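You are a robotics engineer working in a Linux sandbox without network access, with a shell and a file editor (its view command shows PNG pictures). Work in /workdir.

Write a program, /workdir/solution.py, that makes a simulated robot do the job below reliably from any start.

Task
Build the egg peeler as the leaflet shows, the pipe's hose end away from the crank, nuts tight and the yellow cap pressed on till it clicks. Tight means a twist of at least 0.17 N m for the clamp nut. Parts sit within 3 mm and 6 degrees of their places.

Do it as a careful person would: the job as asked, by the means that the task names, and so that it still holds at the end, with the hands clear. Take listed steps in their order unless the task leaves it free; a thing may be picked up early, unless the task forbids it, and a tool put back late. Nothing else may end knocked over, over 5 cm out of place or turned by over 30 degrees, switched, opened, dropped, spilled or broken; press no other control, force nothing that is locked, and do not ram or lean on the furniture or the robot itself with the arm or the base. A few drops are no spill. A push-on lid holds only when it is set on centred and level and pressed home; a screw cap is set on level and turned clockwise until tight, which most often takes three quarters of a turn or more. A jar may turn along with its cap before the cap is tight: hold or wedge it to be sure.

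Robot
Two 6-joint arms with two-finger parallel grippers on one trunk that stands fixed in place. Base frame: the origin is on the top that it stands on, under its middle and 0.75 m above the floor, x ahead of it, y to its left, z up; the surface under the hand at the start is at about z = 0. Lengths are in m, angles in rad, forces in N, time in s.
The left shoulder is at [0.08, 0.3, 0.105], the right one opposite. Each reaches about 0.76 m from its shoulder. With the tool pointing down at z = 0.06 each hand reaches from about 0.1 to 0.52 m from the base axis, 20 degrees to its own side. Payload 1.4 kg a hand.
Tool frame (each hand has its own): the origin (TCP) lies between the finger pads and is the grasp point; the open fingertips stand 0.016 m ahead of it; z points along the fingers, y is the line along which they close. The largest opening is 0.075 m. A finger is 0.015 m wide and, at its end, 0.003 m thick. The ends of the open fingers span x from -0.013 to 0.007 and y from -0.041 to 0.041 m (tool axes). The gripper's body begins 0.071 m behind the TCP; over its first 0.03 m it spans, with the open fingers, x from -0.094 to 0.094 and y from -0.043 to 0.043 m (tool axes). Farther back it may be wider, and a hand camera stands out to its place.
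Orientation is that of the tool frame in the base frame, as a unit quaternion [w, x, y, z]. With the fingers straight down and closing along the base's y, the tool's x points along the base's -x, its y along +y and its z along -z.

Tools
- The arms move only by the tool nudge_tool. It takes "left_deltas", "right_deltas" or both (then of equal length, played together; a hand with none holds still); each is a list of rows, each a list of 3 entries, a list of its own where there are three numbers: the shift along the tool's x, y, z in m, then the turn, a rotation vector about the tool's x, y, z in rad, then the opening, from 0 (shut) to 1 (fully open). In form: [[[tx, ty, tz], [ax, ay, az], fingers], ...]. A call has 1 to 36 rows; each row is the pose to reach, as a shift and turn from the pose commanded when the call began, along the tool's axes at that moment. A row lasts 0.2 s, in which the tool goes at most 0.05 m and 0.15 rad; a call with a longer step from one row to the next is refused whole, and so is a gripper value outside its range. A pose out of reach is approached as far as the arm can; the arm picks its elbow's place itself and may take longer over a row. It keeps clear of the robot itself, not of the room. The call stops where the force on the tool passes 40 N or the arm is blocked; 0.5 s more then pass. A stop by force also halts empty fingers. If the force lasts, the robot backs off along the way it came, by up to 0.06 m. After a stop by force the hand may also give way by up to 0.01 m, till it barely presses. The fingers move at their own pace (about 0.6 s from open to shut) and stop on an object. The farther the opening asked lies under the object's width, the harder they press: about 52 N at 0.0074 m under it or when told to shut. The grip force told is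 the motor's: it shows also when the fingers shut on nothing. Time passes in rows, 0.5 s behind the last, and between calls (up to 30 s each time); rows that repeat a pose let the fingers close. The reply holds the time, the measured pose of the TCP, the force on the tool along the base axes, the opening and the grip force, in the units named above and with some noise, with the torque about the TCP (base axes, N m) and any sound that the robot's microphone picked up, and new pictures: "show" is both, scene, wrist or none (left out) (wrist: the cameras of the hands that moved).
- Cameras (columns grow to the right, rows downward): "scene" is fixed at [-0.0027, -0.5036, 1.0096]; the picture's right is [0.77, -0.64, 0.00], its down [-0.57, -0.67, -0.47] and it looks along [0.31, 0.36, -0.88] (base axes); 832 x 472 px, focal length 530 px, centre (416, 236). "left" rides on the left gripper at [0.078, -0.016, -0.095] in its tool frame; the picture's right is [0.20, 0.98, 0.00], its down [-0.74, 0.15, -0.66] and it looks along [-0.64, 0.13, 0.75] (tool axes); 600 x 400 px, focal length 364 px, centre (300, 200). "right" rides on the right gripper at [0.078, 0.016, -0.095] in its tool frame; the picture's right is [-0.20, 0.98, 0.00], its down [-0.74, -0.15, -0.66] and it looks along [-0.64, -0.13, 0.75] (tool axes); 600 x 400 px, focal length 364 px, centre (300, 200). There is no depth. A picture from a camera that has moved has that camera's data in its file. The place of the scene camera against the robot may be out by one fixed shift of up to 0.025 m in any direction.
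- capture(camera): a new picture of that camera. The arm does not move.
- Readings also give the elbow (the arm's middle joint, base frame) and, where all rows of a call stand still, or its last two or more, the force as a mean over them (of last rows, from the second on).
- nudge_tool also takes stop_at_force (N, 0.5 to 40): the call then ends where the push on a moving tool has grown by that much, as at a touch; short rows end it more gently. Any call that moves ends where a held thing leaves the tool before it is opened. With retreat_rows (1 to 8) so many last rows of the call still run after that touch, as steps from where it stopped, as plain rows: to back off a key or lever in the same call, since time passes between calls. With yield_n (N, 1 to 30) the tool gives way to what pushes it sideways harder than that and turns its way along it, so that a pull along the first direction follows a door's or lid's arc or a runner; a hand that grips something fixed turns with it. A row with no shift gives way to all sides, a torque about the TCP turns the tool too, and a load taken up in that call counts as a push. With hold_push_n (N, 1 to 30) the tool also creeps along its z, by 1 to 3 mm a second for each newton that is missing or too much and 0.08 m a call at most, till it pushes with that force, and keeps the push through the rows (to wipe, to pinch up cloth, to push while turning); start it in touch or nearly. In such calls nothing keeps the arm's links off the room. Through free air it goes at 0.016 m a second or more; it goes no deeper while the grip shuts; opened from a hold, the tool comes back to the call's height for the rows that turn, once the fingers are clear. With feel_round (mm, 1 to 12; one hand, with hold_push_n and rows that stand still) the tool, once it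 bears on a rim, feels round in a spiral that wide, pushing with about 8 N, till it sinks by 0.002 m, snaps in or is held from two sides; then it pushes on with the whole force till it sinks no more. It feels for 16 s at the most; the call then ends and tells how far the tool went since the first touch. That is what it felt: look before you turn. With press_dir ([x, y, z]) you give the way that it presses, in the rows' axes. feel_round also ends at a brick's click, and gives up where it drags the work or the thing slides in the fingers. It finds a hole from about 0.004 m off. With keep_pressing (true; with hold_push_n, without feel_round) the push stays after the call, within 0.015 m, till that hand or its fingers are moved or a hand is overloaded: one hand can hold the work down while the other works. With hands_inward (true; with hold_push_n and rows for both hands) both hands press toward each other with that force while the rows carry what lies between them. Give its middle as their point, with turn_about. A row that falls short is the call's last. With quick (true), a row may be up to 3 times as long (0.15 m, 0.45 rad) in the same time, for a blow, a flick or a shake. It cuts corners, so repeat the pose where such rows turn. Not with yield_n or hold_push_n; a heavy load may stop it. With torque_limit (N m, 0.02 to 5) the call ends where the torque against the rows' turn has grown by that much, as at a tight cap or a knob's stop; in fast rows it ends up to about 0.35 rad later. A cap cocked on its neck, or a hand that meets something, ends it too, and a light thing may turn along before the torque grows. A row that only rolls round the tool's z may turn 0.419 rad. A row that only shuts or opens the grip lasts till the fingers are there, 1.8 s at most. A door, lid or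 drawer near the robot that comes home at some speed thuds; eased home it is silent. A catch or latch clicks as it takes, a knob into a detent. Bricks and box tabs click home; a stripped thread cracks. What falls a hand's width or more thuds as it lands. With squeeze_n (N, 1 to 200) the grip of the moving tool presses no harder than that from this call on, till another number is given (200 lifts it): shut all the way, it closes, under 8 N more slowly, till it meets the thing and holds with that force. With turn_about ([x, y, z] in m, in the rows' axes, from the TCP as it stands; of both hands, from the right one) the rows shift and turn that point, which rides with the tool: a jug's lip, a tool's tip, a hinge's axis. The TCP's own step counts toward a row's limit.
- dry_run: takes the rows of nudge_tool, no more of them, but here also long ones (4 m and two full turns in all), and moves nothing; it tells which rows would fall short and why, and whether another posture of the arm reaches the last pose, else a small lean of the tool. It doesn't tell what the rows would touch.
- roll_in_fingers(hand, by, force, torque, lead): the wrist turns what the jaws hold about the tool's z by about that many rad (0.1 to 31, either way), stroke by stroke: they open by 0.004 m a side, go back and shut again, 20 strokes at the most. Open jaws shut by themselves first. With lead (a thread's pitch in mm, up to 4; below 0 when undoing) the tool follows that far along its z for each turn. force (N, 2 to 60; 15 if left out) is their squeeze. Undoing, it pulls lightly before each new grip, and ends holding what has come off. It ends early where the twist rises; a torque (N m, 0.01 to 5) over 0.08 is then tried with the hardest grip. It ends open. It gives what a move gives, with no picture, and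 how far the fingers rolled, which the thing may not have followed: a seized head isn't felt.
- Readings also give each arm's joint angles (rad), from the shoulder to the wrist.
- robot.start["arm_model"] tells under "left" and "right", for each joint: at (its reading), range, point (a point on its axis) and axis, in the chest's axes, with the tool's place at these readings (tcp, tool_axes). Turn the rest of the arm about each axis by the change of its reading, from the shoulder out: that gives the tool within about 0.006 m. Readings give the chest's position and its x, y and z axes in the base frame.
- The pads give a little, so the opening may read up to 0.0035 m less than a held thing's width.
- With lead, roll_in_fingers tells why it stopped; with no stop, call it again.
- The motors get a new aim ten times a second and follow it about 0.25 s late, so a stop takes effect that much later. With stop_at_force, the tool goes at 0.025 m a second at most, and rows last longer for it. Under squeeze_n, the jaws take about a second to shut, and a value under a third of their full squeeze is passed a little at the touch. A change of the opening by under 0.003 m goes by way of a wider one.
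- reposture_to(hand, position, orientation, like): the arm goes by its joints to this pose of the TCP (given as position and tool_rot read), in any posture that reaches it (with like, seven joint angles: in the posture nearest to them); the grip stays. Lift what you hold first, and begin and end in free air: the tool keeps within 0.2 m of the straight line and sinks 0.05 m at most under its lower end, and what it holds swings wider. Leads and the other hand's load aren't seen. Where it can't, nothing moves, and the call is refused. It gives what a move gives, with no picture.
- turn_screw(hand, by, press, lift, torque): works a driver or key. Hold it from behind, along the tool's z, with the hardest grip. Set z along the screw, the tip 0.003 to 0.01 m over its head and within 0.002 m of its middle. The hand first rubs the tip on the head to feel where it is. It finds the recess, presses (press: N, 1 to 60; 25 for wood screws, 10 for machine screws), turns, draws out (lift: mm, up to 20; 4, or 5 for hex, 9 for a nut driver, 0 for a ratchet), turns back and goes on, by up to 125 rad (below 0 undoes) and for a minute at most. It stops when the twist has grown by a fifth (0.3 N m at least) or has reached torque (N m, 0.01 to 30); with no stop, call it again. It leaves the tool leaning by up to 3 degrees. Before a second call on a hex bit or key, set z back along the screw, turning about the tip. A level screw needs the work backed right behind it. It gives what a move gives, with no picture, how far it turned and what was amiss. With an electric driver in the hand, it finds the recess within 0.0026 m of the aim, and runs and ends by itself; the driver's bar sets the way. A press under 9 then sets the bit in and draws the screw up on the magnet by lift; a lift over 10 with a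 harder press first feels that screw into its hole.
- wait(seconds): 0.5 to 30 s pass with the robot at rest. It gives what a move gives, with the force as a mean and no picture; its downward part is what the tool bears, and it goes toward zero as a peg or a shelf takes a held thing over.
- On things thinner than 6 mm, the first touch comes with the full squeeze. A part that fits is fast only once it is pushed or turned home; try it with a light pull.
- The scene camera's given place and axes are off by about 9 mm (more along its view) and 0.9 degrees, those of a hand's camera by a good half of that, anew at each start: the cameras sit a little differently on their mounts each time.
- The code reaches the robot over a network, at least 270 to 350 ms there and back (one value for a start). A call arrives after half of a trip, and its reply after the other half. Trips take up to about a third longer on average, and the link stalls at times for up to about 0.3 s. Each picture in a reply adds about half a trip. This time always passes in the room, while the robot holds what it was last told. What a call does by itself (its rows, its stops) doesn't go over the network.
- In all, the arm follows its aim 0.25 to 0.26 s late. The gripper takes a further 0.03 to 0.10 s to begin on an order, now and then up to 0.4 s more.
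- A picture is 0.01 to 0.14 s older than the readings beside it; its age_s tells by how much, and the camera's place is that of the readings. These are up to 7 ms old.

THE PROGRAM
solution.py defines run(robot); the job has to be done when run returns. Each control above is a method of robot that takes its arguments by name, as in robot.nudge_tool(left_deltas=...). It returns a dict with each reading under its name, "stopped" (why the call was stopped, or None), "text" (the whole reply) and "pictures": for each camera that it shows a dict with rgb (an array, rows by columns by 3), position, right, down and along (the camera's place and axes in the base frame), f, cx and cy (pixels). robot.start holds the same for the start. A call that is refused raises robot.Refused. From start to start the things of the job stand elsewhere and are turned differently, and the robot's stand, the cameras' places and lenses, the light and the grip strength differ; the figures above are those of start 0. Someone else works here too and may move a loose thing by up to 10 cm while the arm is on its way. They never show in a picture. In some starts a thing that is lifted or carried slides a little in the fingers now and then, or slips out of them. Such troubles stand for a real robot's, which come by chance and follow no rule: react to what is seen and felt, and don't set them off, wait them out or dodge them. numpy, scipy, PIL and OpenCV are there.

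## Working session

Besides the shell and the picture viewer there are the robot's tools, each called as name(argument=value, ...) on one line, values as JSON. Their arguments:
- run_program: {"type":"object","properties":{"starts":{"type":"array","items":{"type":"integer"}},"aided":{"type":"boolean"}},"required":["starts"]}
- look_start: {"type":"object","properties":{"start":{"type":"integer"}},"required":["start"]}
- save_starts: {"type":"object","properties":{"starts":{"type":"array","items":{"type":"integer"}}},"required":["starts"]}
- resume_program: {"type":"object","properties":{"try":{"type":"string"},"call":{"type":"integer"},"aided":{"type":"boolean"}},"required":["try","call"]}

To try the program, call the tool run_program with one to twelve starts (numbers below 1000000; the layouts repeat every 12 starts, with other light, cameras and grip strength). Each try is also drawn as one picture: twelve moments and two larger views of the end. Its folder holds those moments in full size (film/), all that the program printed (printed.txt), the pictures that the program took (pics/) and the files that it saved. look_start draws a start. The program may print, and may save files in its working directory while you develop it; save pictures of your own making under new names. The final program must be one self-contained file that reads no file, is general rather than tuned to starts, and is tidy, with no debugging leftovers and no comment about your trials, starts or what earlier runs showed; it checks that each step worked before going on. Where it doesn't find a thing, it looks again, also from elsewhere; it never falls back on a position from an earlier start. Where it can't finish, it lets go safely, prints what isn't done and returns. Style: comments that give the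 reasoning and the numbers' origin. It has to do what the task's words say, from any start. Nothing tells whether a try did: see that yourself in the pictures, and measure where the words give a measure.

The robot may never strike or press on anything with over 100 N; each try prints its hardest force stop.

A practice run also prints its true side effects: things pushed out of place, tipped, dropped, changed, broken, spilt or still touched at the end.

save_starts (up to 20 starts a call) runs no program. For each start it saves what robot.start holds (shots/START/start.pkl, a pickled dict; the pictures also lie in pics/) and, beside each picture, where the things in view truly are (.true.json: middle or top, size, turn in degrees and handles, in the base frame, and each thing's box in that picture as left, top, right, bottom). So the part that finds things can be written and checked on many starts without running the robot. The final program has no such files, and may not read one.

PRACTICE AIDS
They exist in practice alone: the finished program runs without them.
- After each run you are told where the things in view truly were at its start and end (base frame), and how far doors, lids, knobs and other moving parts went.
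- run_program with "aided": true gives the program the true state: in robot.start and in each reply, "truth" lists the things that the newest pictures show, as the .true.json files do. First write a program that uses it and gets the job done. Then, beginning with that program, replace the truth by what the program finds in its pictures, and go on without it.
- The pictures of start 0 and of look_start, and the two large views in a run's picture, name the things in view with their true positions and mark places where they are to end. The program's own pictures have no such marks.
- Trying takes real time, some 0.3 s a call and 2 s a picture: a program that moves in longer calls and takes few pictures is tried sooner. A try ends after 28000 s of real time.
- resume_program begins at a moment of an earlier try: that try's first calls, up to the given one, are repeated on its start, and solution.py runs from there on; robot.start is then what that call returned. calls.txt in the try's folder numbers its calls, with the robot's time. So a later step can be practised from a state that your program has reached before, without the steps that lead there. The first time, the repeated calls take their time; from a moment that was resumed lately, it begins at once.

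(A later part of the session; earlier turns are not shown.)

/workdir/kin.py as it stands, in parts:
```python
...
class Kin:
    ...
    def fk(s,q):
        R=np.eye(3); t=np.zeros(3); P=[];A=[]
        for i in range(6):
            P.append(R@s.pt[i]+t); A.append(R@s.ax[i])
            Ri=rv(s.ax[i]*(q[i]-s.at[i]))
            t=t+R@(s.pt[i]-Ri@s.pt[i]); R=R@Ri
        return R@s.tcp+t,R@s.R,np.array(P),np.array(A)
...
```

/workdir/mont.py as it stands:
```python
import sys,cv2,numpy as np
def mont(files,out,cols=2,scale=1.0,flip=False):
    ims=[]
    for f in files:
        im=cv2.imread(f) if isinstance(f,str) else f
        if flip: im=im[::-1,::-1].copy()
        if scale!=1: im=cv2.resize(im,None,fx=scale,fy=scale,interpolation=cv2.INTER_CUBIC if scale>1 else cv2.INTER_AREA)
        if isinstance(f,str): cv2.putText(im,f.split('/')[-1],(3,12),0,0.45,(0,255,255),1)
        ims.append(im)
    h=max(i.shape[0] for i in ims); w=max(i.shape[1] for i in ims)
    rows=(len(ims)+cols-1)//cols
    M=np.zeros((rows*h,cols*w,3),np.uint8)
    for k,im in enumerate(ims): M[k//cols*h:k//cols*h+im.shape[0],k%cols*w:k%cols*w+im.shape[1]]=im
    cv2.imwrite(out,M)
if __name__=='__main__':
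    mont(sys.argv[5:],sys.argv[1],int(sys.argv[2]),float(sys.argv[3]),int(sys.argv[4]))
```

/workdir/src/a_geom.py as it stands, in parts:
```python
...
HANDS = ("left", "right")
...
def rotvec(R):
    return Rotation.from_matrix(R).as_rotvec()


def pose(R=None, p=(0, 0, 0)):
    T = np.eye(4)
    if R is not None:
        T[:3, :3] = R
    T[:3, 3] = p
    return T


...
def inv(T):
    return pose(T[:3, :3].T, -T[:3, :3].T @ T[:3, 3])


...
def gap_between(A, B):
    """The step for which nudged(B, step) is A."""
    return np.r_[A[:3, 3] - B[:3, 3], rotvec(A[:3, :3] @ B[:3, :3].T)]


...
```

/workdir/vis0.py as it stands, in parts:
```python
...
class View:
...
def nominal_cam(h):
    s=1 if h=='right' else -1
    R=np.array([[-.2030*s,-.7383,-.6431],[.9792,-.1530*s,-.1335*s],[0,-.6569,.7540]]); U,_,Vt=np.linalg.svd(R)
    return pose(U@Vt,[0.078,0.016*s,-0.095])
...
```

```bash
cd /workdir; cat t5.py; echo ------; cat t6.py; echo -----; cat t7.py; ls start0/pics shots/0 shots/0/pics; cat shots/0/pics/*scene.true.json | head -80
```

```text
from dims import *
import pickle
def frame(P):
    S=[box((-P['lx'],P['lx']),(-P['ly'],P['ly']),(0,P['pl']),'green')]
    for x,sg in ((-125,1),(45,-1)):
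        S.append(box((x-P['pw'],x+P['pw']),(-P['py'],P['py']),(P['pl'],P['pz']),'green'))
        for y in (-1,1):
            S.append(post(x,47*y,P['sr'],(P['pz'],P['sz']),'steel'))
            a,b,c=x+sg*P['ua'],x+sg*P['ub'],x+sg*P['uc']; yc=P['uy']*y
            S+= [box((a,b),(yc-P['uo'],yc+P['uo']),(P['us'],P['uz']),'green'),box((a,c),(yc-P['uo'],yc+P['uo']),(P['pl'],P['us']),'green')]+[box((b,c),(yc+k*P['ui'],yc+k*P['uo']),(P['us'],P['uz']),'green') for k in (-1,1)]
    S+=[post(P['bx'],P['by'],P['br'],(P['pl'],P['bz']),'green'),post(P['bx'],P['by'],P['kr'],(P['bz'],P['kz']),'steel')]
    return Shape(S)
if __name__=='__main__':
    P,DD,C=pickle.load(open('fr.pkl','rb')); P.update(lx=150,ly=65,us=53,kz=99,uy=35)
    D=[]
    for T,h,r in DD:
        v=View(r['pictures'][h]); set_mask(v,C[h],r[h+'_finger_gap']); D.append([v,T])
    keys=[k for k in P if k!='sy']
    for _ in range(2): P=refine(frame,P,keys,D)
    pickle.dump((P,[(d[1],h,r) for d,(T,h,r) in zip(D,DD)],C),open('fr2.pkl','wb'))
    from mont import mont
    def cr(i,X,s=6):
        v,T=D[i]; u=v.px(apply(T,np.array([X])*MM))[0].astype(int); im=draw(v,[],s,0.6); im2=draw(v,[(frame(P),T)],s,0.6)
        f=lambda im:cv2.getRectSubPix(im,(400,500),(float(u[0]*s),float(u[1]*s))); return [f(im),f(im2)]
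    mont(cr(len(D)-3,(-105,35,55))+cr(len(D)-2,(-105,-35,55))+cr(7,(-105,35,55))+cr(1,(113,-13,85)),'v/a.png',4,1,1)
------
from dims import *
import pickle
from kin import Kin,q2R
np.set_printoptions(precision=2,suppress=True,linewidth=170)
P,D,C=pickle.load(open('fr2.pkl','rb'))
st=pickle.load(open('shots/1/start.pkl','rb')); K={h:Kin(st,h) for h in HANDS}
Tw=pose(rot(EZ*-np.pi/2),(0.33,-0.005,0))
U=np.array([1000]*3+[1/DEG]*3)
obs=[]
for T,h,r in D:
    v=View(r['pictures'][h]); Tr=v.T@inv(nominal_cam(h)); Tt=Tw@inv(T)@inv(C[h]); q=np.array(r[h+'_joint angles'])[[0,1,3,4,5,6]]
    p,R,Pt,A=K[h].fk(q); g=gap_between(Tt,Tr)*U
    print(h[0],q,'base',g,'tool',Tr[:3,:3].T@g[:3],Tr[:3,:3].T@g[3:],'fk',np.abs(gap_between(pose(R,p),Tr)*U).max().round(2))
    obs.append((h,Tr,T,q,Pt,A))
def model(x,o):
    h,Tr,T,q,Pt,A=o; i=HANDS.index(h); dq=x[3+12*i:9+12*i]*DEG; dc=x[9+12*i:15+12*i]/U
    M=np.eye(4)
    for k in range(6): M=M@shift(*Pt[k])@turn(A[k],dq[k])@shift(*-Pt[k])
    return M@Tr@nudged(C[h],dc)
def res(x):
    F=nudged(Tw,np.r_[x[0]*MM,x[1]*MM,0,0,0,x[2]*DEG])
    return np.concatenate([gap_between(model(x,o)@o[2],F)*U*[1,1,1,4,4,4] for o in obs]+[x[:3]/0.5]+[x[3+12*i:9+12*i]/5 for i in (0,1)]+[x[9+12*i:15+12*i]/[1,1,1,.2,.2,.2] for i in (0,1)])
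s=least_squares(res,np.zeros(27)); print(s.x[:3],s.x[3:].reshape(4,6)); print(s.fun[:6*len(obs)].reshape(-1,6)/[1,1,1,4,4,4])
-----
exec(open('t6.py').read().replace('print(','(lambda *a:0)('))
from mont import mont
import sys
def block(P):
    w=P['w'];s=P['s'];c=P['c'];f=P['f'];cz=P['cz']
    S=[post(0,y,P['r'],(0,26),'cream') for y in (-47,47)]+[box((-w,w),(-47,47),(0,f),'cream')]
    S+=[slab((-w,w),[(-13+s,f),(13-s,f),(13-s,26-cz),(13-s-c,26),(-13+s+c,26),(-13+s,26-cz)],'cream')]
    S+=[slab((-w,w),[(k*47,f),(k*47,26),(k*(13+s+c),26),(k*(13+s),26-cz),(k*(13+s),f)],'cream') for k in (-1,1)]
    return Shape(S,[bore(0,y,26,P['h']) for y in (-47,47)])
def clamp(P):
    w=P['w'];t=P['t'];a=P['a'];b=P['b'];s=P['s'];f=P['f'];c=P['c'];z=P['z']
    S=[post(0,y,P['r'],(0,t),'alu') for y in (-47,47)]+[box((-w,w),(-47,47),(0,t),'alu'),box((-a,a),(-b,b),(t,f),'alu')]
    S+=[slab((-a,a),[(k*b,f),(k*b,z),(k*(s+c),z),(k*s,z-P['cz']),(k*s,f)],'alu') for k in (-1,1)]
    return Shape(S,[bore(0,y,t,P['h']) for y in (-47,47)])
def wheel(P): return Shape([post(0,0,40,(0,P['t']),'teal'),post(0,0,P['r'],(P['t'],P['z']),'teal'),post(P['x'],0,P['k'],(P['t'],P['kz']),'black')],[bore(0,0,P['z'],P['h'])])
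def pan(P):
    x,y,t,z=72,P['y'],P['t'],P['z']
    f=P['f']; d=P['d']; x=P['x']
    H=lambda xs,ys:hull([(a*(1 if zz==z else (x-d)/x),b*(1 if zz==z else (y-d)/y),zz) for a in xs for b in ys for zz in (f,z)],'y')
    return Shape([box((-x+d,x-d),(-y+d,y-d),(0,f),'y')]+[H((-x,x),(k*(y-t),k*y)) for k in (-1,1)]+[H((k*(x-t),k*x),(-y,y)) for k in (-1,1)])
def drive(P):
    o=(0,0,0); return Shape([rod(EX,o,12,(-P['b'],P['b']),'o'),rod(EX,o,P['s'],(P['e'],P['p0']),'s'),rod(EX,o,P['g'],(P['g0'],P['g1']),'b'),rod(EX,o,P['p'],(P['p0'],P['p1']),'b')])
def pipe(P):
    o=(0,0,0); return Shape([rod(EX,o,P['r'],(P['h1'],P['e']),'c'),rod(EX,o,P['hr'],(P['h0'],P['h1']),'b')]+[rod(EX,o,P['cr'],(k*78-P['t'],k*78+P['t']),'c') for k in (-1,1)])
def guard(P): return Shape([box((-68.6,68.6),(-P['t'],P['t']),(0,P['z']),'r')])
def ringp(h):
    return lambda P: Shape([post(0,0,P['r'],(0,h),'x')],[bore(0,0,h,P['h'])] if 'h' in P else [])
def W(c,yaw,off=(0,0,0)): return pose(rot(EZ*yaw*DEG),c)@shift(*(-np.array(off)*MM))
J={'block':(block,dict(w=9,s=4.6,c=2,cz=3,f=12,r=11,h=3.4),[W((0.171,0.212,0.018),-123,(0,0,13))]),
'clamp':(clamp,dict(w=9,t=8,a=4,b=11.7,s=7,f=50,c=1.5,cz=3,z=64,r=11,h=3.4),[W((0.352,-0.307,0.008),117)]),
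'wheel':(wheel,dict(t=6,r=11,z=20,x=31,k=6,kz=40,h=5.3),[W((0.413,-0.432,0.008),55)]),
'pan':(pan,dict(x=72,y=27,t=2.5,z=28,f=2,d=0.5),[W((0.162,0.427,0.018),47,(0,0,14))]),
'drive':(drive,dict(b=72.5,s=4,e=-99,g=13.5,g0=98,g1=105.5,p=8.5,p0=117,p1=127),[W((0.353,0.309,0.026),-88,(14,0,0))]),
'pipe':(pipe,dict(r=6,h0=-124.7,h1=-112.3,hr=6.5,e=93.3,cr=9.5,t=1.5),[W((0.465,0.318,0.028),-88,(-15.7,0,0))]),
'guard':(guard,dict(t=2,z=42),[W((0.435,-0.27,0.01),-90)]),
'spacer':(ringp(26),dict(r=11,h=5.5),[W((0.25,-0.245,0.008),0)]),
'cap':(ringp(16),dict(r=10),[W((0.148,-0.379,0),0)]),
'nut':(ringp(14),dict(r=11.3,h=3),[W((0.211,0.006,0),0)])}
L=pickle.load(open('runs/007_start1/log.pkl','rb')); V=[]
for r in L:
    (h,p),=r['pictures'].items(); v=View(p); set_mask(v,C[h],r[h+'_finger_gap']); q=np.array(r[h+'_joint angles'])[[0,1,3,4,5,6]]
    _,_,Pt,A=K[h].fk(q); v.true=model(s.x,(h,v.T@inv(nominal_cam(h)),None,q,Pt,A)); V.append(v)
ims=[]
for name in sys.argv[1:]:
    b,P,Ts=J[name]; S=b(P); D=[]
    for Tw in Ts:
        if name=='block': Tw=Tw@shift(0,0,.013)@turn(EX,5*DEG)@shift(0,0,-.013)
        for v in V:
            T=inv(v.true)@Tw
            if np.linalg.norm(T[:3,3])>0.24 or T[2,3]<0.08: continue
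            u=v.px(T[None,:3,3])[0]
            if not(120<u[0]<480 and 20<u[1]<250) and name not in('drive','pipe'): continue
            best=None
            for tl in ([turn(EX,a*DEG)@turn(EY,b*DEG) for a in (-8,0,8) for b in (-4,0,4)] if name=='pan' else [turn(EX,a*DEG) for a in (-10,0)] if name=='block' else [np.eye(4)]):
                T1=swingsearch(v,S,T@tl,16,[0]); T1,sc,n,H=fit(v,S,T1,(3,2,1.5,1),info=np.diag([1/0.003**2]*3+[1/0.05**2]*3))
                if best is None or sc>best[0]: best=(sc,T1)
            if best[0]>0.35: D.append([v,best[1]]); print(round(best[0],2),(gap_between(v.true@best[1],Tw)*U).round(1))
    print(name,len(D)); P=refine(b,P,list(P),D,(2,2,1.5,1,1,0.7),info=np.diag([1/0.002**2]*3+[1/0.02**2]*3))
    for v,T in D[1:3]:
        u=v.px(T[None,:3,3]+T[:3,2]*0.015)[0] if name not in('drive','pipe') else np.array([300.,130]); k=4 if name in('nut','cap','spacer') else 2 if name in ('clamp','block','wheel') else 1.3
        ims.append(cv2.getRectSubPix(draw(v,[(b(P),T)],k),(620,420),(float(u[0]*k),float(u[1]*k))))
mont(ims,'v/a.png',4,0.75,1)
shots/0:
pics
start.pkl

shots/0/pics:
000_left.json
000_left.png
000_left.true.json
000_right.json
000_right.png
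000_right.true.json
000_scene.json
000_scene.png
000_scene.true.json

start0/pics:
000_left.json
000_left.png
000_right.json
000_right.png
000_scene.json
000_scene.png
{"time_s": 0.0, "things": [{"name": "peeler frame", "centre": [0.383, 0.065, 0.053], "size": [0.3, 0.13, 0.105], "yaw": 176.0, "tilt": 0, "foot_top_z": [0.0, 0.105], "box": [320, 111, 463, 232]}, {"name": "shell pan", "centre": [0.114, 0.478, 0.014], "size": [0.144, 0.054, 0.028], "yaw": -31.0, "tilt": 0, "foot_top_z": [0.0, 0.028], "box": [163, 113, 229, 140]}, {"name": "bearing block", "centre": [0.278, 0.402, 0.021], "size": [0.022, 0.116, 0.026], "yaw": 6.0, "tilt": 0, "foot_top_z": [0.008, 0.034], "box": [254, 91, 290, 126]}, {"name": "bearing block", "centre": [0.245, 0.201, 0.018], "size": [0.022, 0.116, 0.026], "yaw": -122.0, "tilt": 10, "foot_top_z": [-0.001, 0.037], "box": [280, 160, 333, 177]}, {"name": "drive roller", "centre": [0.351, 0.334, 0.026], "size": [0.226, 0.024, 0.024], "yaw": -95.0, "tilt": 11, "foot_top_z": [0.012, 0.04], "box": [289, 78, 339, 142]}, {"name": "idle roller", "centre": [0.407, 0.339, 0.026], "size": [0.205, 0.024, 0.024], "yaw": -95.0, "tilt": 11, "foot_top_z": [0.012, 0.04], "box": [309, 69, 357, 127]}, {"name": "spray pipe", "centre": [0.463, 0.328, 0.028], "size": [0.218, 0.019, 0.019], "yaw": -95.0, "tilt": 8, "foot_top_z": [0.017, 0.039], "box": [331, 62, 377, 117]}, {"name": "bearing clamp", "centre": [0.36, -0.087, 0.032], "size": [0.022, 0.116, 0.064], "yaw": -174.0, "tilt": 0, "foot_top_z": [0.0, 0.064], "box": [408, 211, 434, 234]}, {"name": "side guard", "centre": [0.435, -0.22, 0.031], "size": [0.137, 0.004, 0.042], "yaw": -90.0, "tilt": 0, "foot_top_z": [0.01, 0.052], "box": [499, 250, 524, 275]}, {"name": "bearing clamp", "centre": [0.351, -0.44, 0.032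], "size": [0.022, 0.116, 0.064], "yaw": 102.0, "tilt": 0, "foot_top_z": [0.0, 0.064], "box": [525, 333, 565, 385]}, {"name": "side guard", "centre": [0.49, -0.22, 0.031], "size": [0.137, 0.004, 0.042], "yaw": -90.0, "tilt": 0, "foot_top_z": [0.01, 0.052]}, {"name": "spacer", "centre": [0.176, -0.447, 0.013], "size": [0.022, 0.022, 0.026], "yaw": -59.0, "tilt": 0, "foot_top_z": [0.0, 0.026], "box": [472, 415, 486, 430]}, {"name": "crank wheel", "centre": [0.583, -0.442, 0.02], "size": [0.08, 0.08, 0.04], "yaw": 58.0, "tilt": 0, "foot_top_z": [0.0, 0.04], "box": [606, 263, 648, 307]}, {"name": "clamp nut", "centre": [0.176, -0.402, 0.007], "size": [0.023, 0.023, 0.014], "yaw": 164.0, "tilt": 0, "foot_top_z": [0.0, 0.014], "box": [455, 396, 469, 410]}, {"name": "clamp nut", "centre": [0.396, -0.341, 0.015], "size": [0.023, 0.023, 0.014], "yaw": 111.0, "tilt": 0, "foot_top_z": [0.008, 0.022], "box": [519, 297, 532, 311]}, {"name": "clamp nut", "centre": [0.232, -0.126, 0.011], "size": [0.023, 0.023, 0.014], "yaw": -174.0, "tilt": 90, "foot_top_z": [-0.004, 0.026], "box": [386, 270, 399, 283]}]}
```

View /workdir/start0/pics/000_scene.png

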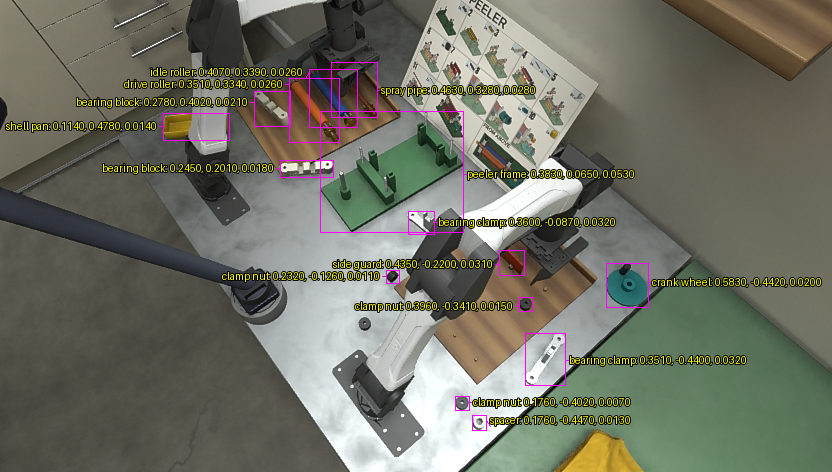

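```bash
cd /workdir; cat > lay.py <<'E'
import json,glob,sys
def things(s):
    out={}
    for f in sorted(glob.glob(f'/workdir/shots/{s}/pics/*.true.json')):
        for t in json.load(open(f))['things']:
            out[(t['name'],tuple(t['centre']))]=t
    return list(out.values())
if __name__=='__main__':
    ab={'peeler frame':'FR','shell pan':'pan','bearing block':'blk','drive roller':'drv','idle roller':'idl','spray pipe':'pip','bearing clamp':'clp','side guard':'grd','spacer':'spc','crank wheel':'whl','clamp nut':'nut'}
    for s in range(12):
        T=sorted(things(s),key=lambda t:t['name'])
        print(s,' '.join(f"{ab.get(t['name'],t['name'])}({int(t['centre'][0]*1000)},{int(t['centre'][1]*1000)},{int(t['centre'][2]*1000)}"+(f";{int(t['yaw'])}" if t['name'] not in('clamp nut','spacer') else '')+(f";t{t['tilt']}" if t['tilt'] and 'roller' not in t['name'] and 'pipe' not in t['name'] else '')+')' for t in T))
E
python lay.py
```

```text
0 blk(278,402,21;6) blk(245,201,18;-122;t10) clp(360,-87,32;-174) clp(351,-440,32;102) nut(176,-402,7) nut(396,-341,15) nut(232,-126,11;t90) whl(583,-442,20;58) drv(351,334,26;-95) idl(407,339,26;-95) FR(383,65,53;176) pan(114,478,14;-31) grd(435,-220,31;-90) grd(490,-220,31;-90) spc(176,-447,13) pip(463,328,28;-95)
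1 blk(171,212,18;-123;t5) blk(449,77,13;178) clp(352,-307,40;117) clp(90,-423,32;176) nut(90,31,7) nut(211,6,7) whl(413,-432,28;55) drv(353,309,26;-88) idl(408,322,26;-88) FR(330,-5,53;-90) pan(162,427,18;47;t9) grd(435,-270,31;-90) grd(490,-270,31;-90) spc(250,-245,21) spindle cap(148,-379,8;147) pip(465,318,28;-88)
2 blk(368,578,13;95) blk(131,153,13;131) clp(315,-399,32;-61) clp(146,-13,32;169) nut(383,-149,15) nut(210,-161,11;t24) nut(295,-206,15) nut(360,-202,15) whl(501,-381,24;43;t6) drv(369,408,26;-90) idl(424,418,26;-90) FR(331,107,53;-100) pan(270,375,22;39) grd(435,-170,31;-90) grd(490,-170,31;-90) pip(569,449,9;103)
3 blk(256,49,18;167;t5) blk(111,-133,13;66) clp(277,-105,32;140) clp(114,-465,32;66) nut(378,-606,7) nut(343,-563,11;t90) nut(301,-317,15) whl(321,-398,28;-83) drv(369,208,26;-90) idl(424,219,26;-90) FR(452,-100,53;94) pan(263,173,22;-17) grd(435,-370,31;-90) grd(490,-370,31;-90) spc(192,-421,10;t90) pip(481,213,28;-90)
4 blk(345,471,13;87) blk(318,248,21;0) clp(185,-292,32;3) clp(111,-471,32;164) nut(325,-230,15) nut(245,39,7) nut(216,-496,7) whl(409,-442,28;166) drv(369,308,26;-90) idl(424,319,26;-90) FR(384,2,53;107) pan(190,279,19;111;t6) grd(435,-270,31;-90) grd(490,-270,31;-90) spc(599,-247,13) pip(481,313,28;-90)
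5 blk(196,401,18;-127;t7) blk(115,-18,13;-24) clp(469,-77,32;126) clp(321,-252,40;-168) nut(216,-71,7) nut(117,-437,7) nut(173,-108,7) whl(414,-422,28;44) drv(369,308,26;-90) idl(424,319,26;-90) FR(330,-5,53;-90) pan(160,235,14;-97) grd(435,-270,31;-90) grd(490,-270,31;-90) spc(520,-260,21) pip(312,331,18;93)
6 blk(75,94,13;90) blk(258,138,21;167) clp(305,-357,40;0) clp(328,-529,40;141) nut(228,-552,12;t31) nut(180,-297,7) nut(417,-574,7) whl(450,-493,28;0) drv(369,208,26;-90) idl(424,219,26;-90) FR(330,-121,53;38) pan(232,314,22;-120) grd(435,-370,31;-90) grd(490,-370,31;-90) spc(256,-497,21) pip(481,213,28;-90)
7 blk(315,471,21;1) blk(212,303,20;-56;t8) clp(312,-113,40;-86) clp(272,-4,32;89) nut(121,-175,7) nut(104,-118,7) nut(407,-220,15) whl(416,-339,28;-47) drv(367,407,26;-89) idl(422,418,26;-89) FR(343,162,53;-175) pan(190,460,20;48;t5) grd(435,-170,31;-90) grd(490,-170,31;-90) spc(160,-55,13) pip(479,413,28;-89)
8 blk(175,373,18;135;t6) blk(469,216,13;70) clp(490,66,32;-22) clp(226,-345,32;-62) nut(197,142,7) nut(162,-65,7) nut(56,-166,7) whl(463,-323,24;-66;t6) drv(350,468,26;-86) idl(404,482,26;-85) FR(321,164,53;-89) pan(154,501,19;0;t4) grd(419,-113,31;-90) grd(474,-113,31;-90) spc(202,245,13) pip(470,577,15;-72)
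9 blk(212,392,21;-78) blk(580,426,13;174) clp(117,-195,32;-118) clp(254,-240,40;-165) nut(212,-396,7) nut(411,-352,12;t34) nut(129,74,7) whl(532,-201,20;147) drv(319,408,26;-90) idl(374,419,26;-90) FR(275,75,53;-89) pan(163,469,21;11;t6) grd(385,-170,31;-90) grd(440,-170,31;-90) spc(173,-23,13) pip(458,363,18;88)
10 blk(319,430,21;-166) clp(188,-63,32;-7) clp(291,-278,40;179) nut(189,-382,7) nut(322,-437,15) nut(118,-172,7) nut(186,-453,7) whl(406,-467,25;-12;t8) drv(369,308,26;-90) idl(424,319,26;-90) FR(307,-17,53;-93) pan(234,449,21;-76;t5) grd(435,-270,31;-90) grd(490,-270,31;-90) spindle cap(596,-249,8;112) pip(500,-25,10;86)
11 blk(148,413,13;5) blk(318,348,21;0) clp(349,-73,34;-90;t22) nut(271,-263,15) nut(270,-398,7) nut(219,-57,7) nut(229,23,7) whl(409,-312,28;65) drv(369,408,26;-90) idl(424,419,26;-90) FR(358,140,53;172) pan(255,450,22;-90) grd(435,-170,31;-90) grd(490,-170,31;-90) spc(140,101,13) pip(481,413,28;-90)
```

```bash
cd /workdir; export OPENBLAS_NUM_THREADS=1; python - <<'E'
import pickle,numpy as np
from vis0 import *
from kin import Kin,q2R
np.set_printoptions(precision=4,suppress=True,linewidth=170)
st=pickle.load(open('shots/1/start.pkl','rb'))
print(st.keys())
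for h in HANDS:
    print(st['arm_model'][h])
    K=Kin(st,h); p,R,P,A=K.fk(np.zeros(6)); print(p,R,P,A,sep='\n')
L=pickle.load(open('runs/007_start1/log.pkl','rb'))
for r in L[::4]:
    (h,p),=r['pictures'].items(); K=Kin(st,h); q=np.array(r[h+'_joint angles'])[[0,1,3,4,5,6]]
    pp,R,_,_=K.fk(q); print(h,q,(pp-r[h+'_position'])*1000,(gap_between(View(p).T@inv(nominal_cam(h)),pose(R,pp))*np.r_[[1000]*3,[57.3]*3]).round(2))
print(r['text']); print({k:v for k,v in p.items() if k!='rgb'})
for s in (0,5,9):
    st=pickle.load(open(f'shots/{s}/start.pkl','rb')); print(st['chest position'],st['arm_model']['left']['point'][0],[st['pictures'][c]['f'] for c in st['pictures']])
E
```

```text
dict_keys(['stopped', 'text', 't', 'left_position', 'left_tool_rot', 'left_contact_force', 'left_wrist_torque', 'left_finger_gap', 'left_gripper_force', 'left_joint angles', 'left_elbow', 'right_position', 'right_tool_rot', 'right_contact_force', 'right_wrist_torque', 'right_finger_gap', 'right_gripper_force', 'right_joint angles', 'right_elbow', 'chest position', 'chest axes', 'pictures', 'arm_model'])
{'at': [0.00611, 0.44995, 0.0, 1.29538, 1.41372, 1.56765, 0.00559], 'range': [[-2.58309, 3.01942], [-1.53589, 2.05949], [0.0, 0.0], [0.03491, 3.05433], [-1.53589, 1.53589], [0.03491, 3.10669], [-2.05949, 2.05949]], 'point': [[0.06, 0.3, -0.0409], [0.08, 0.2999, 0.0], [0.08, 0.2999, 0.0], [0.1948, 0.2991, 0.2378], [0.4465, 0.2976, 0.2543], [0.4847, 0.2974, 0.1796], [0.4446, 0.2975, 0.145]], 'axis': [[0.0, 0.0, -1.0], [0.0061, 1.0, 0.0], [0.0, 0.0, 0.0], [0.0061, 1.0, 0.0], [0.0061, 1.0, 0.0], [0.9998, -0.0061, -0.0176], [0.0177, 0.003, 0.9998]], 'slides': [False, False, False, False, False, False, False], 'tcp': [0.3983, 0.2972, 0.0148], 'tool_axes': [[-0.9998, 0.0006, 0.0176], [0.0005, 1.0, -0.003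], [-0.0177, -0.003, -0.9998]]}
[0.064  0.1338 0.688 ]
[[ 1.      0.0001  0.0001]
 [-0.      0.     -1.    ]
 [-0.0001  1.      0.    ]]
[[ 0.06    0.3001  0.064 ]
 [ 0.08    0.3001  0.1049]
 [ 0.08    0.3     0.369 ]
 [ 0.02    0.3001  0.614 ]
 [-0.0195  0.3001  0.688 ]
 [ 0.02    0.2648  0.688 ]]
[[ 0.      0.     -1.    ]
 [-0.      1.      0.    ]
 [-0.      1.      0.    ]
 [-0.      1.      0.    ]
 [-1.     -0.      0.0001]
 [-0.0001  1.     -0.    ]]
{'at': [0.00681, 0.4482, 0.0, 1.32401, 1.39155, 1.56783, 0.00593], 'range': [[-2.58309, 3.01942], [-1.53589, 2.05949], [0.0, 0.0], [0.03491, 3.05433], [-1.53589, 1.53589], [0.03491, 3.10669], [-2.05949, 2.05949]], 'point': [[0.06, -0.3, -0.0409], [0.08, -0.2998, 0.0], [0.08, -0.2998, 0.0], [0.1944, -0.2991, 0.238], [0.4465, -0.2974, 0.2477], [0.4843, -0.2971, 0.1729], [0.444, -0.2973, 0.1384]], 'axis': [[0.0, 0.0, 1.0], [-0.0068, 1.0, 0.0], [0.0, 0.0, 0.0], [-0.0068, 1.0, 0.0], [-0.0068, 1.0, 0.0], [-0.9997, -0.0068, 0.0223], [-0.0223, 0.0028, -0.9997]], 'slides': [False, False, False, False, False, False, False], 'tcp': [0.3971, -0.297, 0.0085], 'tool_axes': [[-0.9998, -0.0008, 0.0223], [-0.0008, 1.0, 0.0028], [-0.0223, 0.0028, -0.9997]]}
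[ 0.0641 -0.1336  0.688 ]
[[ 1.     -0.0001 -0.    ]
 [ 0.      0.      1.    ]
 [-0.0002 -1.      0.    ]]
[[ 0.06   -0.2999  0.064 ]
 [ 0.08   -0.2998  0.1049]
 [ 0.08   -0.2999  0.369 ]
 [ 0.02   -0.2999  0.614 ]
 [-0.0194 -0.2999  0.688 ]
 [ 0.0201 -0.2645  0.688 ]]
[[ 0.      0.      1.    ]
 [ 0.      1.      0.    ]
 [ 0.      1.      0.    ]
 [ 0.      1.      0.    ]
 [ 1.     -0.     -0.0001]
 [-0.      1.      0.    ]]
right [-0.019  0.223  1.651  1.26   1.573  0.002] [-0.1604  0.0024  0.0039] [ 0.71 -0.19 -0.28  0.04 -0.01 -0.07]
right [ 0.272  0.023  1.937  1.178  1.768 -1.602] [0.1912 0.2577 0.3717] [-0.11 -0.19 -0.53  0.02  0.04 -0.1 ]
right [-0.36   0.311  1.648  0.941  1.574 -0.002] [-0.4597  0.1016 -0.5819] [ 0.95 -0.05  0.52  0.   -0.12 -0.03]
right [ 0.08  -0.185  2.182  1.141  1.574  0.993] [-0.3858 -0.2678 -0.5256] [ 1.02  0.16  0.5   0.05 -0.16 -0.  ]
right [ 0.188  0.496  1.356  1.295  1.573 -1.087] [-0.0759  0.2015  0.098 ] [ 0.15 -0.19 -0.29  0.03  0.03  0.04]
right [-0.609 -0.389  2.327  1.196  1.571  0.038] [-0.3322  0.2723 -0.3774] [ 1.03 -0.19  0.36  0.   -0.1  -0.13]
right [-0.819 -0.667  2.478  1.15   1.573  0.262] [-0.1417  0.0287 -0.1361] [ 0.65 -0.12  0.03  0.09 -0.06 -0.03]
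right [1.136 0.187 1.874 0.85  1.571 0.007] [ 0.098   0.1925 -0.0828] [ 0.29 -0.17 -0.01 -0.02 -0.03 -0.02]
left [ 0.34   0.304  1.623  1.22   1.573 -1.072] [0.3127 0.2311 0.1128] [ 0.52 -0.43 -0.16 -0.05 -0.03 -0.01]
left [-0.4    0.316  1.607  1.222  1.571  1.068] [-0.3216 -0.038   0.1097] [ 1.53  0.31 -0.42 -0.03 -0.08 -0.01]
left [0.147 0.623 1.14  1.276 1.574 0.005] [-0.412  -0.1421 -0.6188] [ 1.62  0.01  0.43 -0.04 -0.13  0.06]
left [-0.241  0.661  1.077  1.295  1.573 -0.007] [-0.0462  0.4658 -0.4406] [ 1.31 -0.57  0.31 -0.07 -0.05 -0.07]
left [-0.897 -0.222  2.206  1.157  1.573 -0.005] [-0.1481  0.0354  0.066 ] [ 1.13 -0.33 -0.11 -0.01 -0.01  0.02]
left [-0.813 -0.447  2.344  1.079  1.552 -0.34 ] [-0.0699  0.1723 -0.0211] [ 1.08 -0.15  0.04 -0.05 -0.05 -0.01]
left [ 0.792 -0.504  2.382  1.134  1.555 -0.475] [0.3936 0.3014 0.1233] [ 0.5  -0.28 -0.23  0.01  0.04 -0.08]
t: 236.2
left_position: [0.1679, 0.215, 0.0754]
left_tool_rot: [0.062, 0.592, 0.803, -0.019]
left_contact_force: [-1.2, 1.4, -0.9]
left_wrist_torque: [-0.03, 0.02, -0.03]
left_finger_gap: 0.075
left_gripper_force: 0.0
left_joint angles: [0.792, -0.504, 0.0, 2.382, 1.134, 1.555, -0.475]
left_elbow: [-0.0166, 0.3771, 0.336]
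left hand out of reach, approached as far as the arm can: row 5 (row 5: the arm would meet the robot's body; short by 0.001 m and 0.07 rad)
right_position: [0.2966, -0.2973, 0.1465]
right_tool_rot: [0.046, -0.012, 0.999, -0.005]
right_contact_force: [0.0, 0.5, 0.1]
right_wrist_torque: [-0.04, 0.0, 0.01]
right_finger_gap: 0.0751
right_gripper_force: 0.2
right_joint angles: [0.019, -0.051, 0.0, 1.777, 1.323, 1.583, -0.005]
right_elbow: [0.0643, -0.2995, 0.3668]
left joints allow a turn about the tool's z of: [1.047, 0.0]
chest position: [0.0, 0.0001, 0.1049]
chest axes: [[1.0, 0.0, 0.0], [0.0, 1.0, 0.0], [0.0, 0.0, 1.0]]
{'position': array([0.1233, 0.294 , 0.1593]), 'right': array([0.8741, 0.4855, 0.019 ]), 'down': array([ 0.3098, -0.5871,  0.7479]), 'along': array([ 0.3742, -0.6478, -0.6636]), 'f': 364.0, 'cx': 300.0, 'cy': 200.0, 'age_s': 0.015}
[0.0, 0.0001, 0.1049] [0.06, 0.3, -0.0409] [530.2, 364.0, 364.0]
[-0.0, 0.0001, 0.1049] [0.06, 0.3, -0.0409] [607.8, 364.0, 364.0]
[-0.0, -0.0, 0.1049] [0.06, 0.3, -0.0409] [648.4, 364.0, 364.0]
```

```bash
cd /workdir; cat > src/d_kin.py <<'E'


# ---------------------------------------------------------------- kinematics

# Link lengths and joint ranges as robot.start["arm_model"] gives them. The six joints are
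# counted here as azimuth, shoulder, elbow, wrist pitch, wrist yaw and roll, with signs chosen
# so that both arms share one formula.
SIDE = {"left": 1, "right": -1}
BASE = {hand: np.array([0.06, 0.3 * side, 0.0]) for hand, side in SIDE.items()}
SHOULDER_OUT, SHOULDER_UP = 0.02, 0.1049
UPPER_ARM = 0.264
FOREARM, FOREARM_BEND = np.hypot(0.06, 0.245), -np.arctan2(0.06, 0.245)
WRIST_LINK = 0.074
WRIST_IN_TOOL = np.array([-0.044, 0.0, -0.1663])
JOINT_LOW = np.array([-2.58, -1.535, 0.035, -1.535, -1.535, -2.059])
JOINT_HIGH = np.array([2.58, 2.059, 3.054, 1.535, 1.535, 2.059])


def turns(axis, angles):
    """Poses turned about coordinate axis number `axis`, one for each angle."""
    angles = np.asarray(angles, float)
    T = np.zeros(angles.shape + (4, 4)) + np.eye(4)
    i, j = (axis + 1) % 3, (axis + 2) % 3
    T[..., i, i] = T[..., j, j] = np.cos(angles)
    T[..., j, i], T[..., i, j] = np.sin(angles), -np.sin(angles)
    return T


def skeleton(hand, q):
    """Shoulder, elbow, wrist pitch joint and wrist centre for joint angles q (..., 6)."""
    slopes = np.cumsum(q[..., 1:4], axis=-1) + [0, FOREARM_BEND, 0]
    lengths = np.array([UPPER_ARM, FOREARM, WRIST_LINK])
    none = np.zeros_like(slopes[..., :1])
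    out = SHOULDER_OUT + np.cumsum(np.concatenate([none, lengths * np.sin(slopes)], -1), -1)
    up = SHOULDER_UP + np.cumsum(np.concatenate([none, lengths * np.cos(slopes)], -1), -1)
    return BASE[hand] + np.stack([out * np.cos(q[..., :1]), out * np.sin(q[..., :1]), up], -1)


def tool_pose(hand, q):
    T = (turns(2, q[..., 0]) @ turns(1, q[..., 1:4].sum(-1))
         @ turns(0, q[..., 4]) @ turns(2, q[..., 5]))
    T[..., :3, 3] = skeleton(hand, q)[..., 3, :] - T[..., :3, :3] @ WRIST_IN_TOOL
    return T


def bend_arm(azimuth, out, up, pitch, yaw, roll):
    """Joint angles that put the wrist centre so far out and up; NaN where it is too far."""
    out = out - SHOULDER_OUT - WRIST_LINK * np.sin(pitch)
    up = up - SHOULDER_UP - WRIST_LINK * np.cos(pitch)
    cosine = (out ** 2 + up ** 2 - UPPER_ARM ** 2 - FOREARM ** 2) / (2 * UPPER_ARM * FOREARM)
    bend = np.arccos(np.where(np.abs(cosine) < 1, cosine, np.nan))
    shoulder = np.arctan2(out, up) - np.arctan2(FOREARM * np.sin(bend),
                                                UPPER_ARM + FOREARM * np.cos(bend))
    elbow = bend - FOREARM_BEND
    return np.stack([azimuth, shoulder, elbow, pitch - shoulder - elbow, yaw, roll], -1)


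def joint_angles(hand, T):
    wrist = T[..., :3, 3] + T[..., :3, :3] @ WRIST_IN_TOOL - BASE[hand]
    azimuth = np.arctan2(wrist[..., 1], wrist[..., 0])
    R = turns(2, -azimuth) @ T
    return bend_arm(azimuth, np.hypot(wrist[..., 0], wrist[..., 1]), wrist[..., 2],
                    np.arctan2(R[..., 0, 2], R[..., 2, 2]) % (2 * np.pi),
                    -np.arcsin(np.clip(R[..., 1, 2], -1, 1)), np.arctan2(R[..., 1, 0], R[..., 1, 1]))


def joint_room(q):
    """How far the joint nearest to its limit is from it; below zero, out of reach."""
    return np.nan_to_num(np.minimum(q - JOINT_LOW, JOINT_HIGH - q).min(-1), nan=-1.0)


def camera_mount(hand):
    """The hand camera in the tool frame, as the robot's data sheet gives it."""
    s = -SIDE[hand]
    axes = [[-0.2030 * s, -0.7383, -0.6431], [0.9792, -0.1530 * s, -0.1335 * s], [0, -0.6569, 0.7540]]
    return pose(Rotation.from_matrix(axes).as_matrix(), (0.078, 0.016 * s, -0.095))
E
cat > t8.py <<'E'
exec(open('src/a_geom.py').read()); exec(open('src/d_kin.py').read())
import pickle
from kin import Kin
np.set_printoptions(precision=3,suppress=True,linewidth=170)
st=pickle.load(open('shots/1/start.pkl','rb'))
rng=np.random.default_rng(0)
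for h in HANDS:
    K=Kin(st,h)
    for _ in range(3):
        q=np.array([0,.3,1.6,.9,1.57,0])+rng.uniform(-.6,.6,6); p,R,_,_=K.fk(q); T=pose(R,p)
        c=joint_angles(h,T); print(h,q,c,np.abs(tool_pose(h,c)-T).max())
# greedy survey
g=np.array([(x,y,0.01) for x in np.arange(0.03,0.63,0.03) for y in np.arange(-0.03,0.66,0.03)]); g=g[np.linalg.norm(g-BASE['left'],axis=1)>0.11]; g=g[np.linalg.norm(g,axis=1)>0.08]
N=60000
q=bend_arm(rng.uniform(-1.5,1.5,N),rng.uniform(.1,.42,N),rng.uniform(.28,.55,N),np.pi-rng.uniform(-.2,1.1,N),rng.uniform(-1.1,1.1,N),rng.uniform(-2,2,N))
q=q[joint_room(q)>0.08]; T=tool_pose('left',q)
B=np.array(list(itertools.product((-.094,.094),(-.05,.05),(-.071,-.16)))+[(0,.04,.016),(0,-.04,.016)])
P=B@T[:,:3,:3].transpose(0,2,1)+T[:,None,:3,3]
ok=(P[...,2].min(1)>0.17)&(P[...,0].max(1)<0.47)&(P[...,1].min(1)>0.09)&(np.linalg.norm((P-BASE['left'])[...,:2],axis=2).min(1)>0.08)
q,T=q[ok],T[ok]; print(len(q)); C=T@camera_mount('left')
X=(g[None]-C[:,None,:3,3])@C[:,:3,:3]; uv=364*X[...,:2]/np.maximum(X[...,2:],1e-3)+[300,200]
d=np.linalg.norm(X,axis=2); el=(C[:,None,2,3])/d
Q=(np.abs(uv[...,0]-300)<260)&(uv[...,1]>35)&(uv[...,1]<235)
Q=Q*np.clip((0.62-d)/0.2,0,1)*np.clip((el-0.6)/0.2,0,1)
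need=np.ones(len(g)); out=[]
for k in range(7):
    i=(Q@need).argmax(); need*=1-0.85*Q[i]; out.append(q[i]); print(q[i],C[i,:3,3],C[i,:3,2],need.mean(),(need>0.5).mean())
print(np.round(out,2).tolist())
E
python t8.py
```

```text
left [0.164 0.024 1.049 0.32  1.946 0.495] [-0.164  0.024  1.049  0.32  -0.375 -0.495] 9.440300565577431e-05
left [ 0.128  0.575  1.652  1.422  1.949 -0.597] [-0.128  0.575  1.652  1.422 -0.378  0.597] 9.891367878434032e-05
left [ 0.429 -0.26   1.876  0.511  2.006  0.05 ] [-0.428 -0.26   1.876  0.511 -0.435 -0.049] 0.00010709804413810975
right [-0.24   0.207  1.034  0.449  1.775  0.177] [-0.24   0.207  1.034  0.449  0.204  0.177] 7.018892409990651e-05
right [0.138 0.16  2.197 1.477 1.793 0.181] [0.139 0.16  2.197 1.477 0.222 0.181] 7.27647464116854e-05
right [ 0.226  0.167  1.162  1.166  1.6   -0.228] [ 0.226  0.167  1.162  1.166  0.03  -0.228] 4.526609447461083e-05
9668
[-0.756 -0.534  2.095  1.438 -0.927  1.901] [0.263 0.286 0.378] [ 0.187  0.115 -0.976] 0.7607792536840905 0.7
[-0.017 -0.292  1.846  1.401  0.777 -1.388] [0.246 0.159 0.383] [ 0.17  -0.064 -0.983] 0.5608928946447813 0.475
[ 0.248 -0.246  1.829  1.247 -0.789  1.942] [0.261 0.49  0.389] [ 0.174  0.125 -0.977] 0.4170026465701017 0.3181818181818182
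[ 0.297 -0.189  1.621  1.421  0.303 -1.719] [0.355 0.25  0.365] [-0.068  0.359 -0.931] 0.30447945223624656 0.20681818181818182
[ 1.099 -0.397  1.709  1.434  0.014 -1.509] [0.262 0.424 0.34 ] [-0.475  0.475 -0.74 ] 0.2477980587774103 0.15227272727272728
[ 0.401 -0.054  1.803  1.309  0.918 -1.363] [0.341 0.277 0.363] [ 0.154 -0.152 -0.976] 0.1913597721473764 0.11136363636363636
[ 1.142  0.241  1.467  1.128  0.932 -1.728] [0.331 0.587 0.377] [ 0.243 -0.043 -0.969] 0.15337611718841718 0.08181818181818182
[[-0.76, -0.53, 2.09, 1.44, -0.93, 1.9], [-0.02, -0.29, 1.85, 1.4, 0.78, -1.39], [0.25, -0.25, 1.83, 1.25, -0.79, 1.94], [0.3, -0.19, 1.62, 1.42, 0.3, -1.72], [1.1, -0.4, 1.71, 1.43, 0.01, -1.51], [0.4, -0.05, 1.8, 1.31, 0.92, -1.36], [1.14, 0.24, 1.47, 1.13, 0.93, -1.73]]
```

```bash
cd /workdir; cat > dev2.py <<'E'
exec(open('/workdir/src/a_geom.py').read()); exec(open('/workdir/src/d_kin.py').read())
import pickle,time
np.set_printoptions(precision=3,suppress=True,linewidth=170)
def reading(r,h):
    w,x,y,z=r[h+'_tool_rot']; return pose(Rotation.from_quat([x,y,z,w]).as_matrix(),r[h+'_position'])
class D2:
    def __init__(s,robot):
        s.r=robot; s.last=robot.start; s.aim={h:reading(s.last,h) for h in HANDS}; s.g={h:1.0 for h in HANDS}; s.log=[]
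    def q(s,h): return joint_angles(h,s.aim[h])
    def rows(s,h,Ts):
        A=inv(s.aim[h]); return [[(A@T)[:3,3].tolist(),rotvec((A@T)[:3,:3]).tolist(),s.g[h]] for T in Ts]
    def joints(s,goal,show='none',**kw):
        for n in range(1,200):
            P={h:tool_pose(h,np.linspace(s.q(h),goal[h],n+1)) for h in goal}
            st=np.array([gap_between(a,b) for p in P.values() for a,b in zip(p,p[1:])])
            if np.linalg.norm(st[:,:3],axis=1).max()<0.048 and np.linalg.norm(st[:,3:],axis=1).max()<0.145: break
        P={h:list(p[1:])+[p[-1]]*1 for h,p in P.items()}
        for i in range(0,n+1,24):
            r=s.r.nudge_tool(**{h+'_deltas':s.rows(h,P[h][i:i+24]) for h in P},show=show if i+24>n else 'none',**kw); s.last=r
            for h in P: s.aim[h]=P[h][i:i+24][-1]
            if r['stopped'] or any('reach' in k for k in r):
                print(r['text'])
                for h in P: s.aim[h]=reading(r,h)
        if show!='none': s.log.append(r)
        return r
    def save(s): pickle.dump(s.log,open('log.pkl','wb'))
MIR=np.array([-1,1,1,1,-1,-1])
VIEWS=np.array([[0.3, -0.19, 1.62, 1.42, 0.3, -1.72],[-0.02, -0.29, 1.85, 1.4, 0.78, -1.39],[0.4, -0.05, 1.8, 1.31, 0.92, -1.36],[1.1, -0.4, 1.71, 1.43, 0.01, -1.51],[0.25, -0.25, 1.83, 1.25, -0.79, 1.94],[-0.76, -0.53, 2.09, 1.44, -0.93, 1.9],[-0.6,-0.2,1.7,1.3,-0.3,0.9]])
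E
python - <<'E'
exec(open('/workdir/dev2.py').read())
q=np.array([0,.45,1.33,1.39,0,0])
for v in VIEWS:
    T=tool_pose('left',np.linspace(q,v,20)); print(T[:,:3,3].min(0),T[:,:3,3].max(0),(T[-1]@camera_mount('left'))[:3,2:].T.ravel()); q=v
E
cat > solution.py <<'E'
import sys; sys.path.insert(0,'/workdir')
from dev2 import *
def run(robot):
    D=D2(robot); D.log.append(robot.start); t=time.time()
    q=np.array([0,0,1.6,1.3,0,0]); D.joints({'left':q,'right':q})
    for v in VIEWS:
        r=D.joints({'left':v,'right':v*MIR},'wrist' if v is not VIEWS[-1] else 'both')
    D.save(); print('real',time.time()-t,'robot',r['t'])
E
```

```text
[0.348 0.287 0.111] [0.396 0.3   0.249] [-0.068  0.362 -0.93   0.355  0.251  0.365]
[0.267 0.148 0.249] [0.348 0.294 0.26 ] [ 0.164 -0.067 -0.984  0.247  0.159  0.382]
[0.267 0.148 0.243] [0.362 0.256 0.26 ] [ 0.156 -0.153 -0.976  0.342  0.277  0.364]
[0.205 0.256 0.234] [0.362 0.484 0.247] [-0.477  0.479 -0.737  0.262  0.425  0.34 ]
[0.178 0.468 0.216] [0.28  0.517 0.269] [ 0.175  0.127 -0.976  0.259  0.49   0.39 ]
[0.28  0.301 0.259] [0.305 0.508 0.269] [ 0.189  0.117 -0.975  0.263  0.285  0.379]
[0.288 0.223 0.222] [0.318 0.301 0.259] [ 0.525 -0.576 -0.627  0.253  0.293  0.301]
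```

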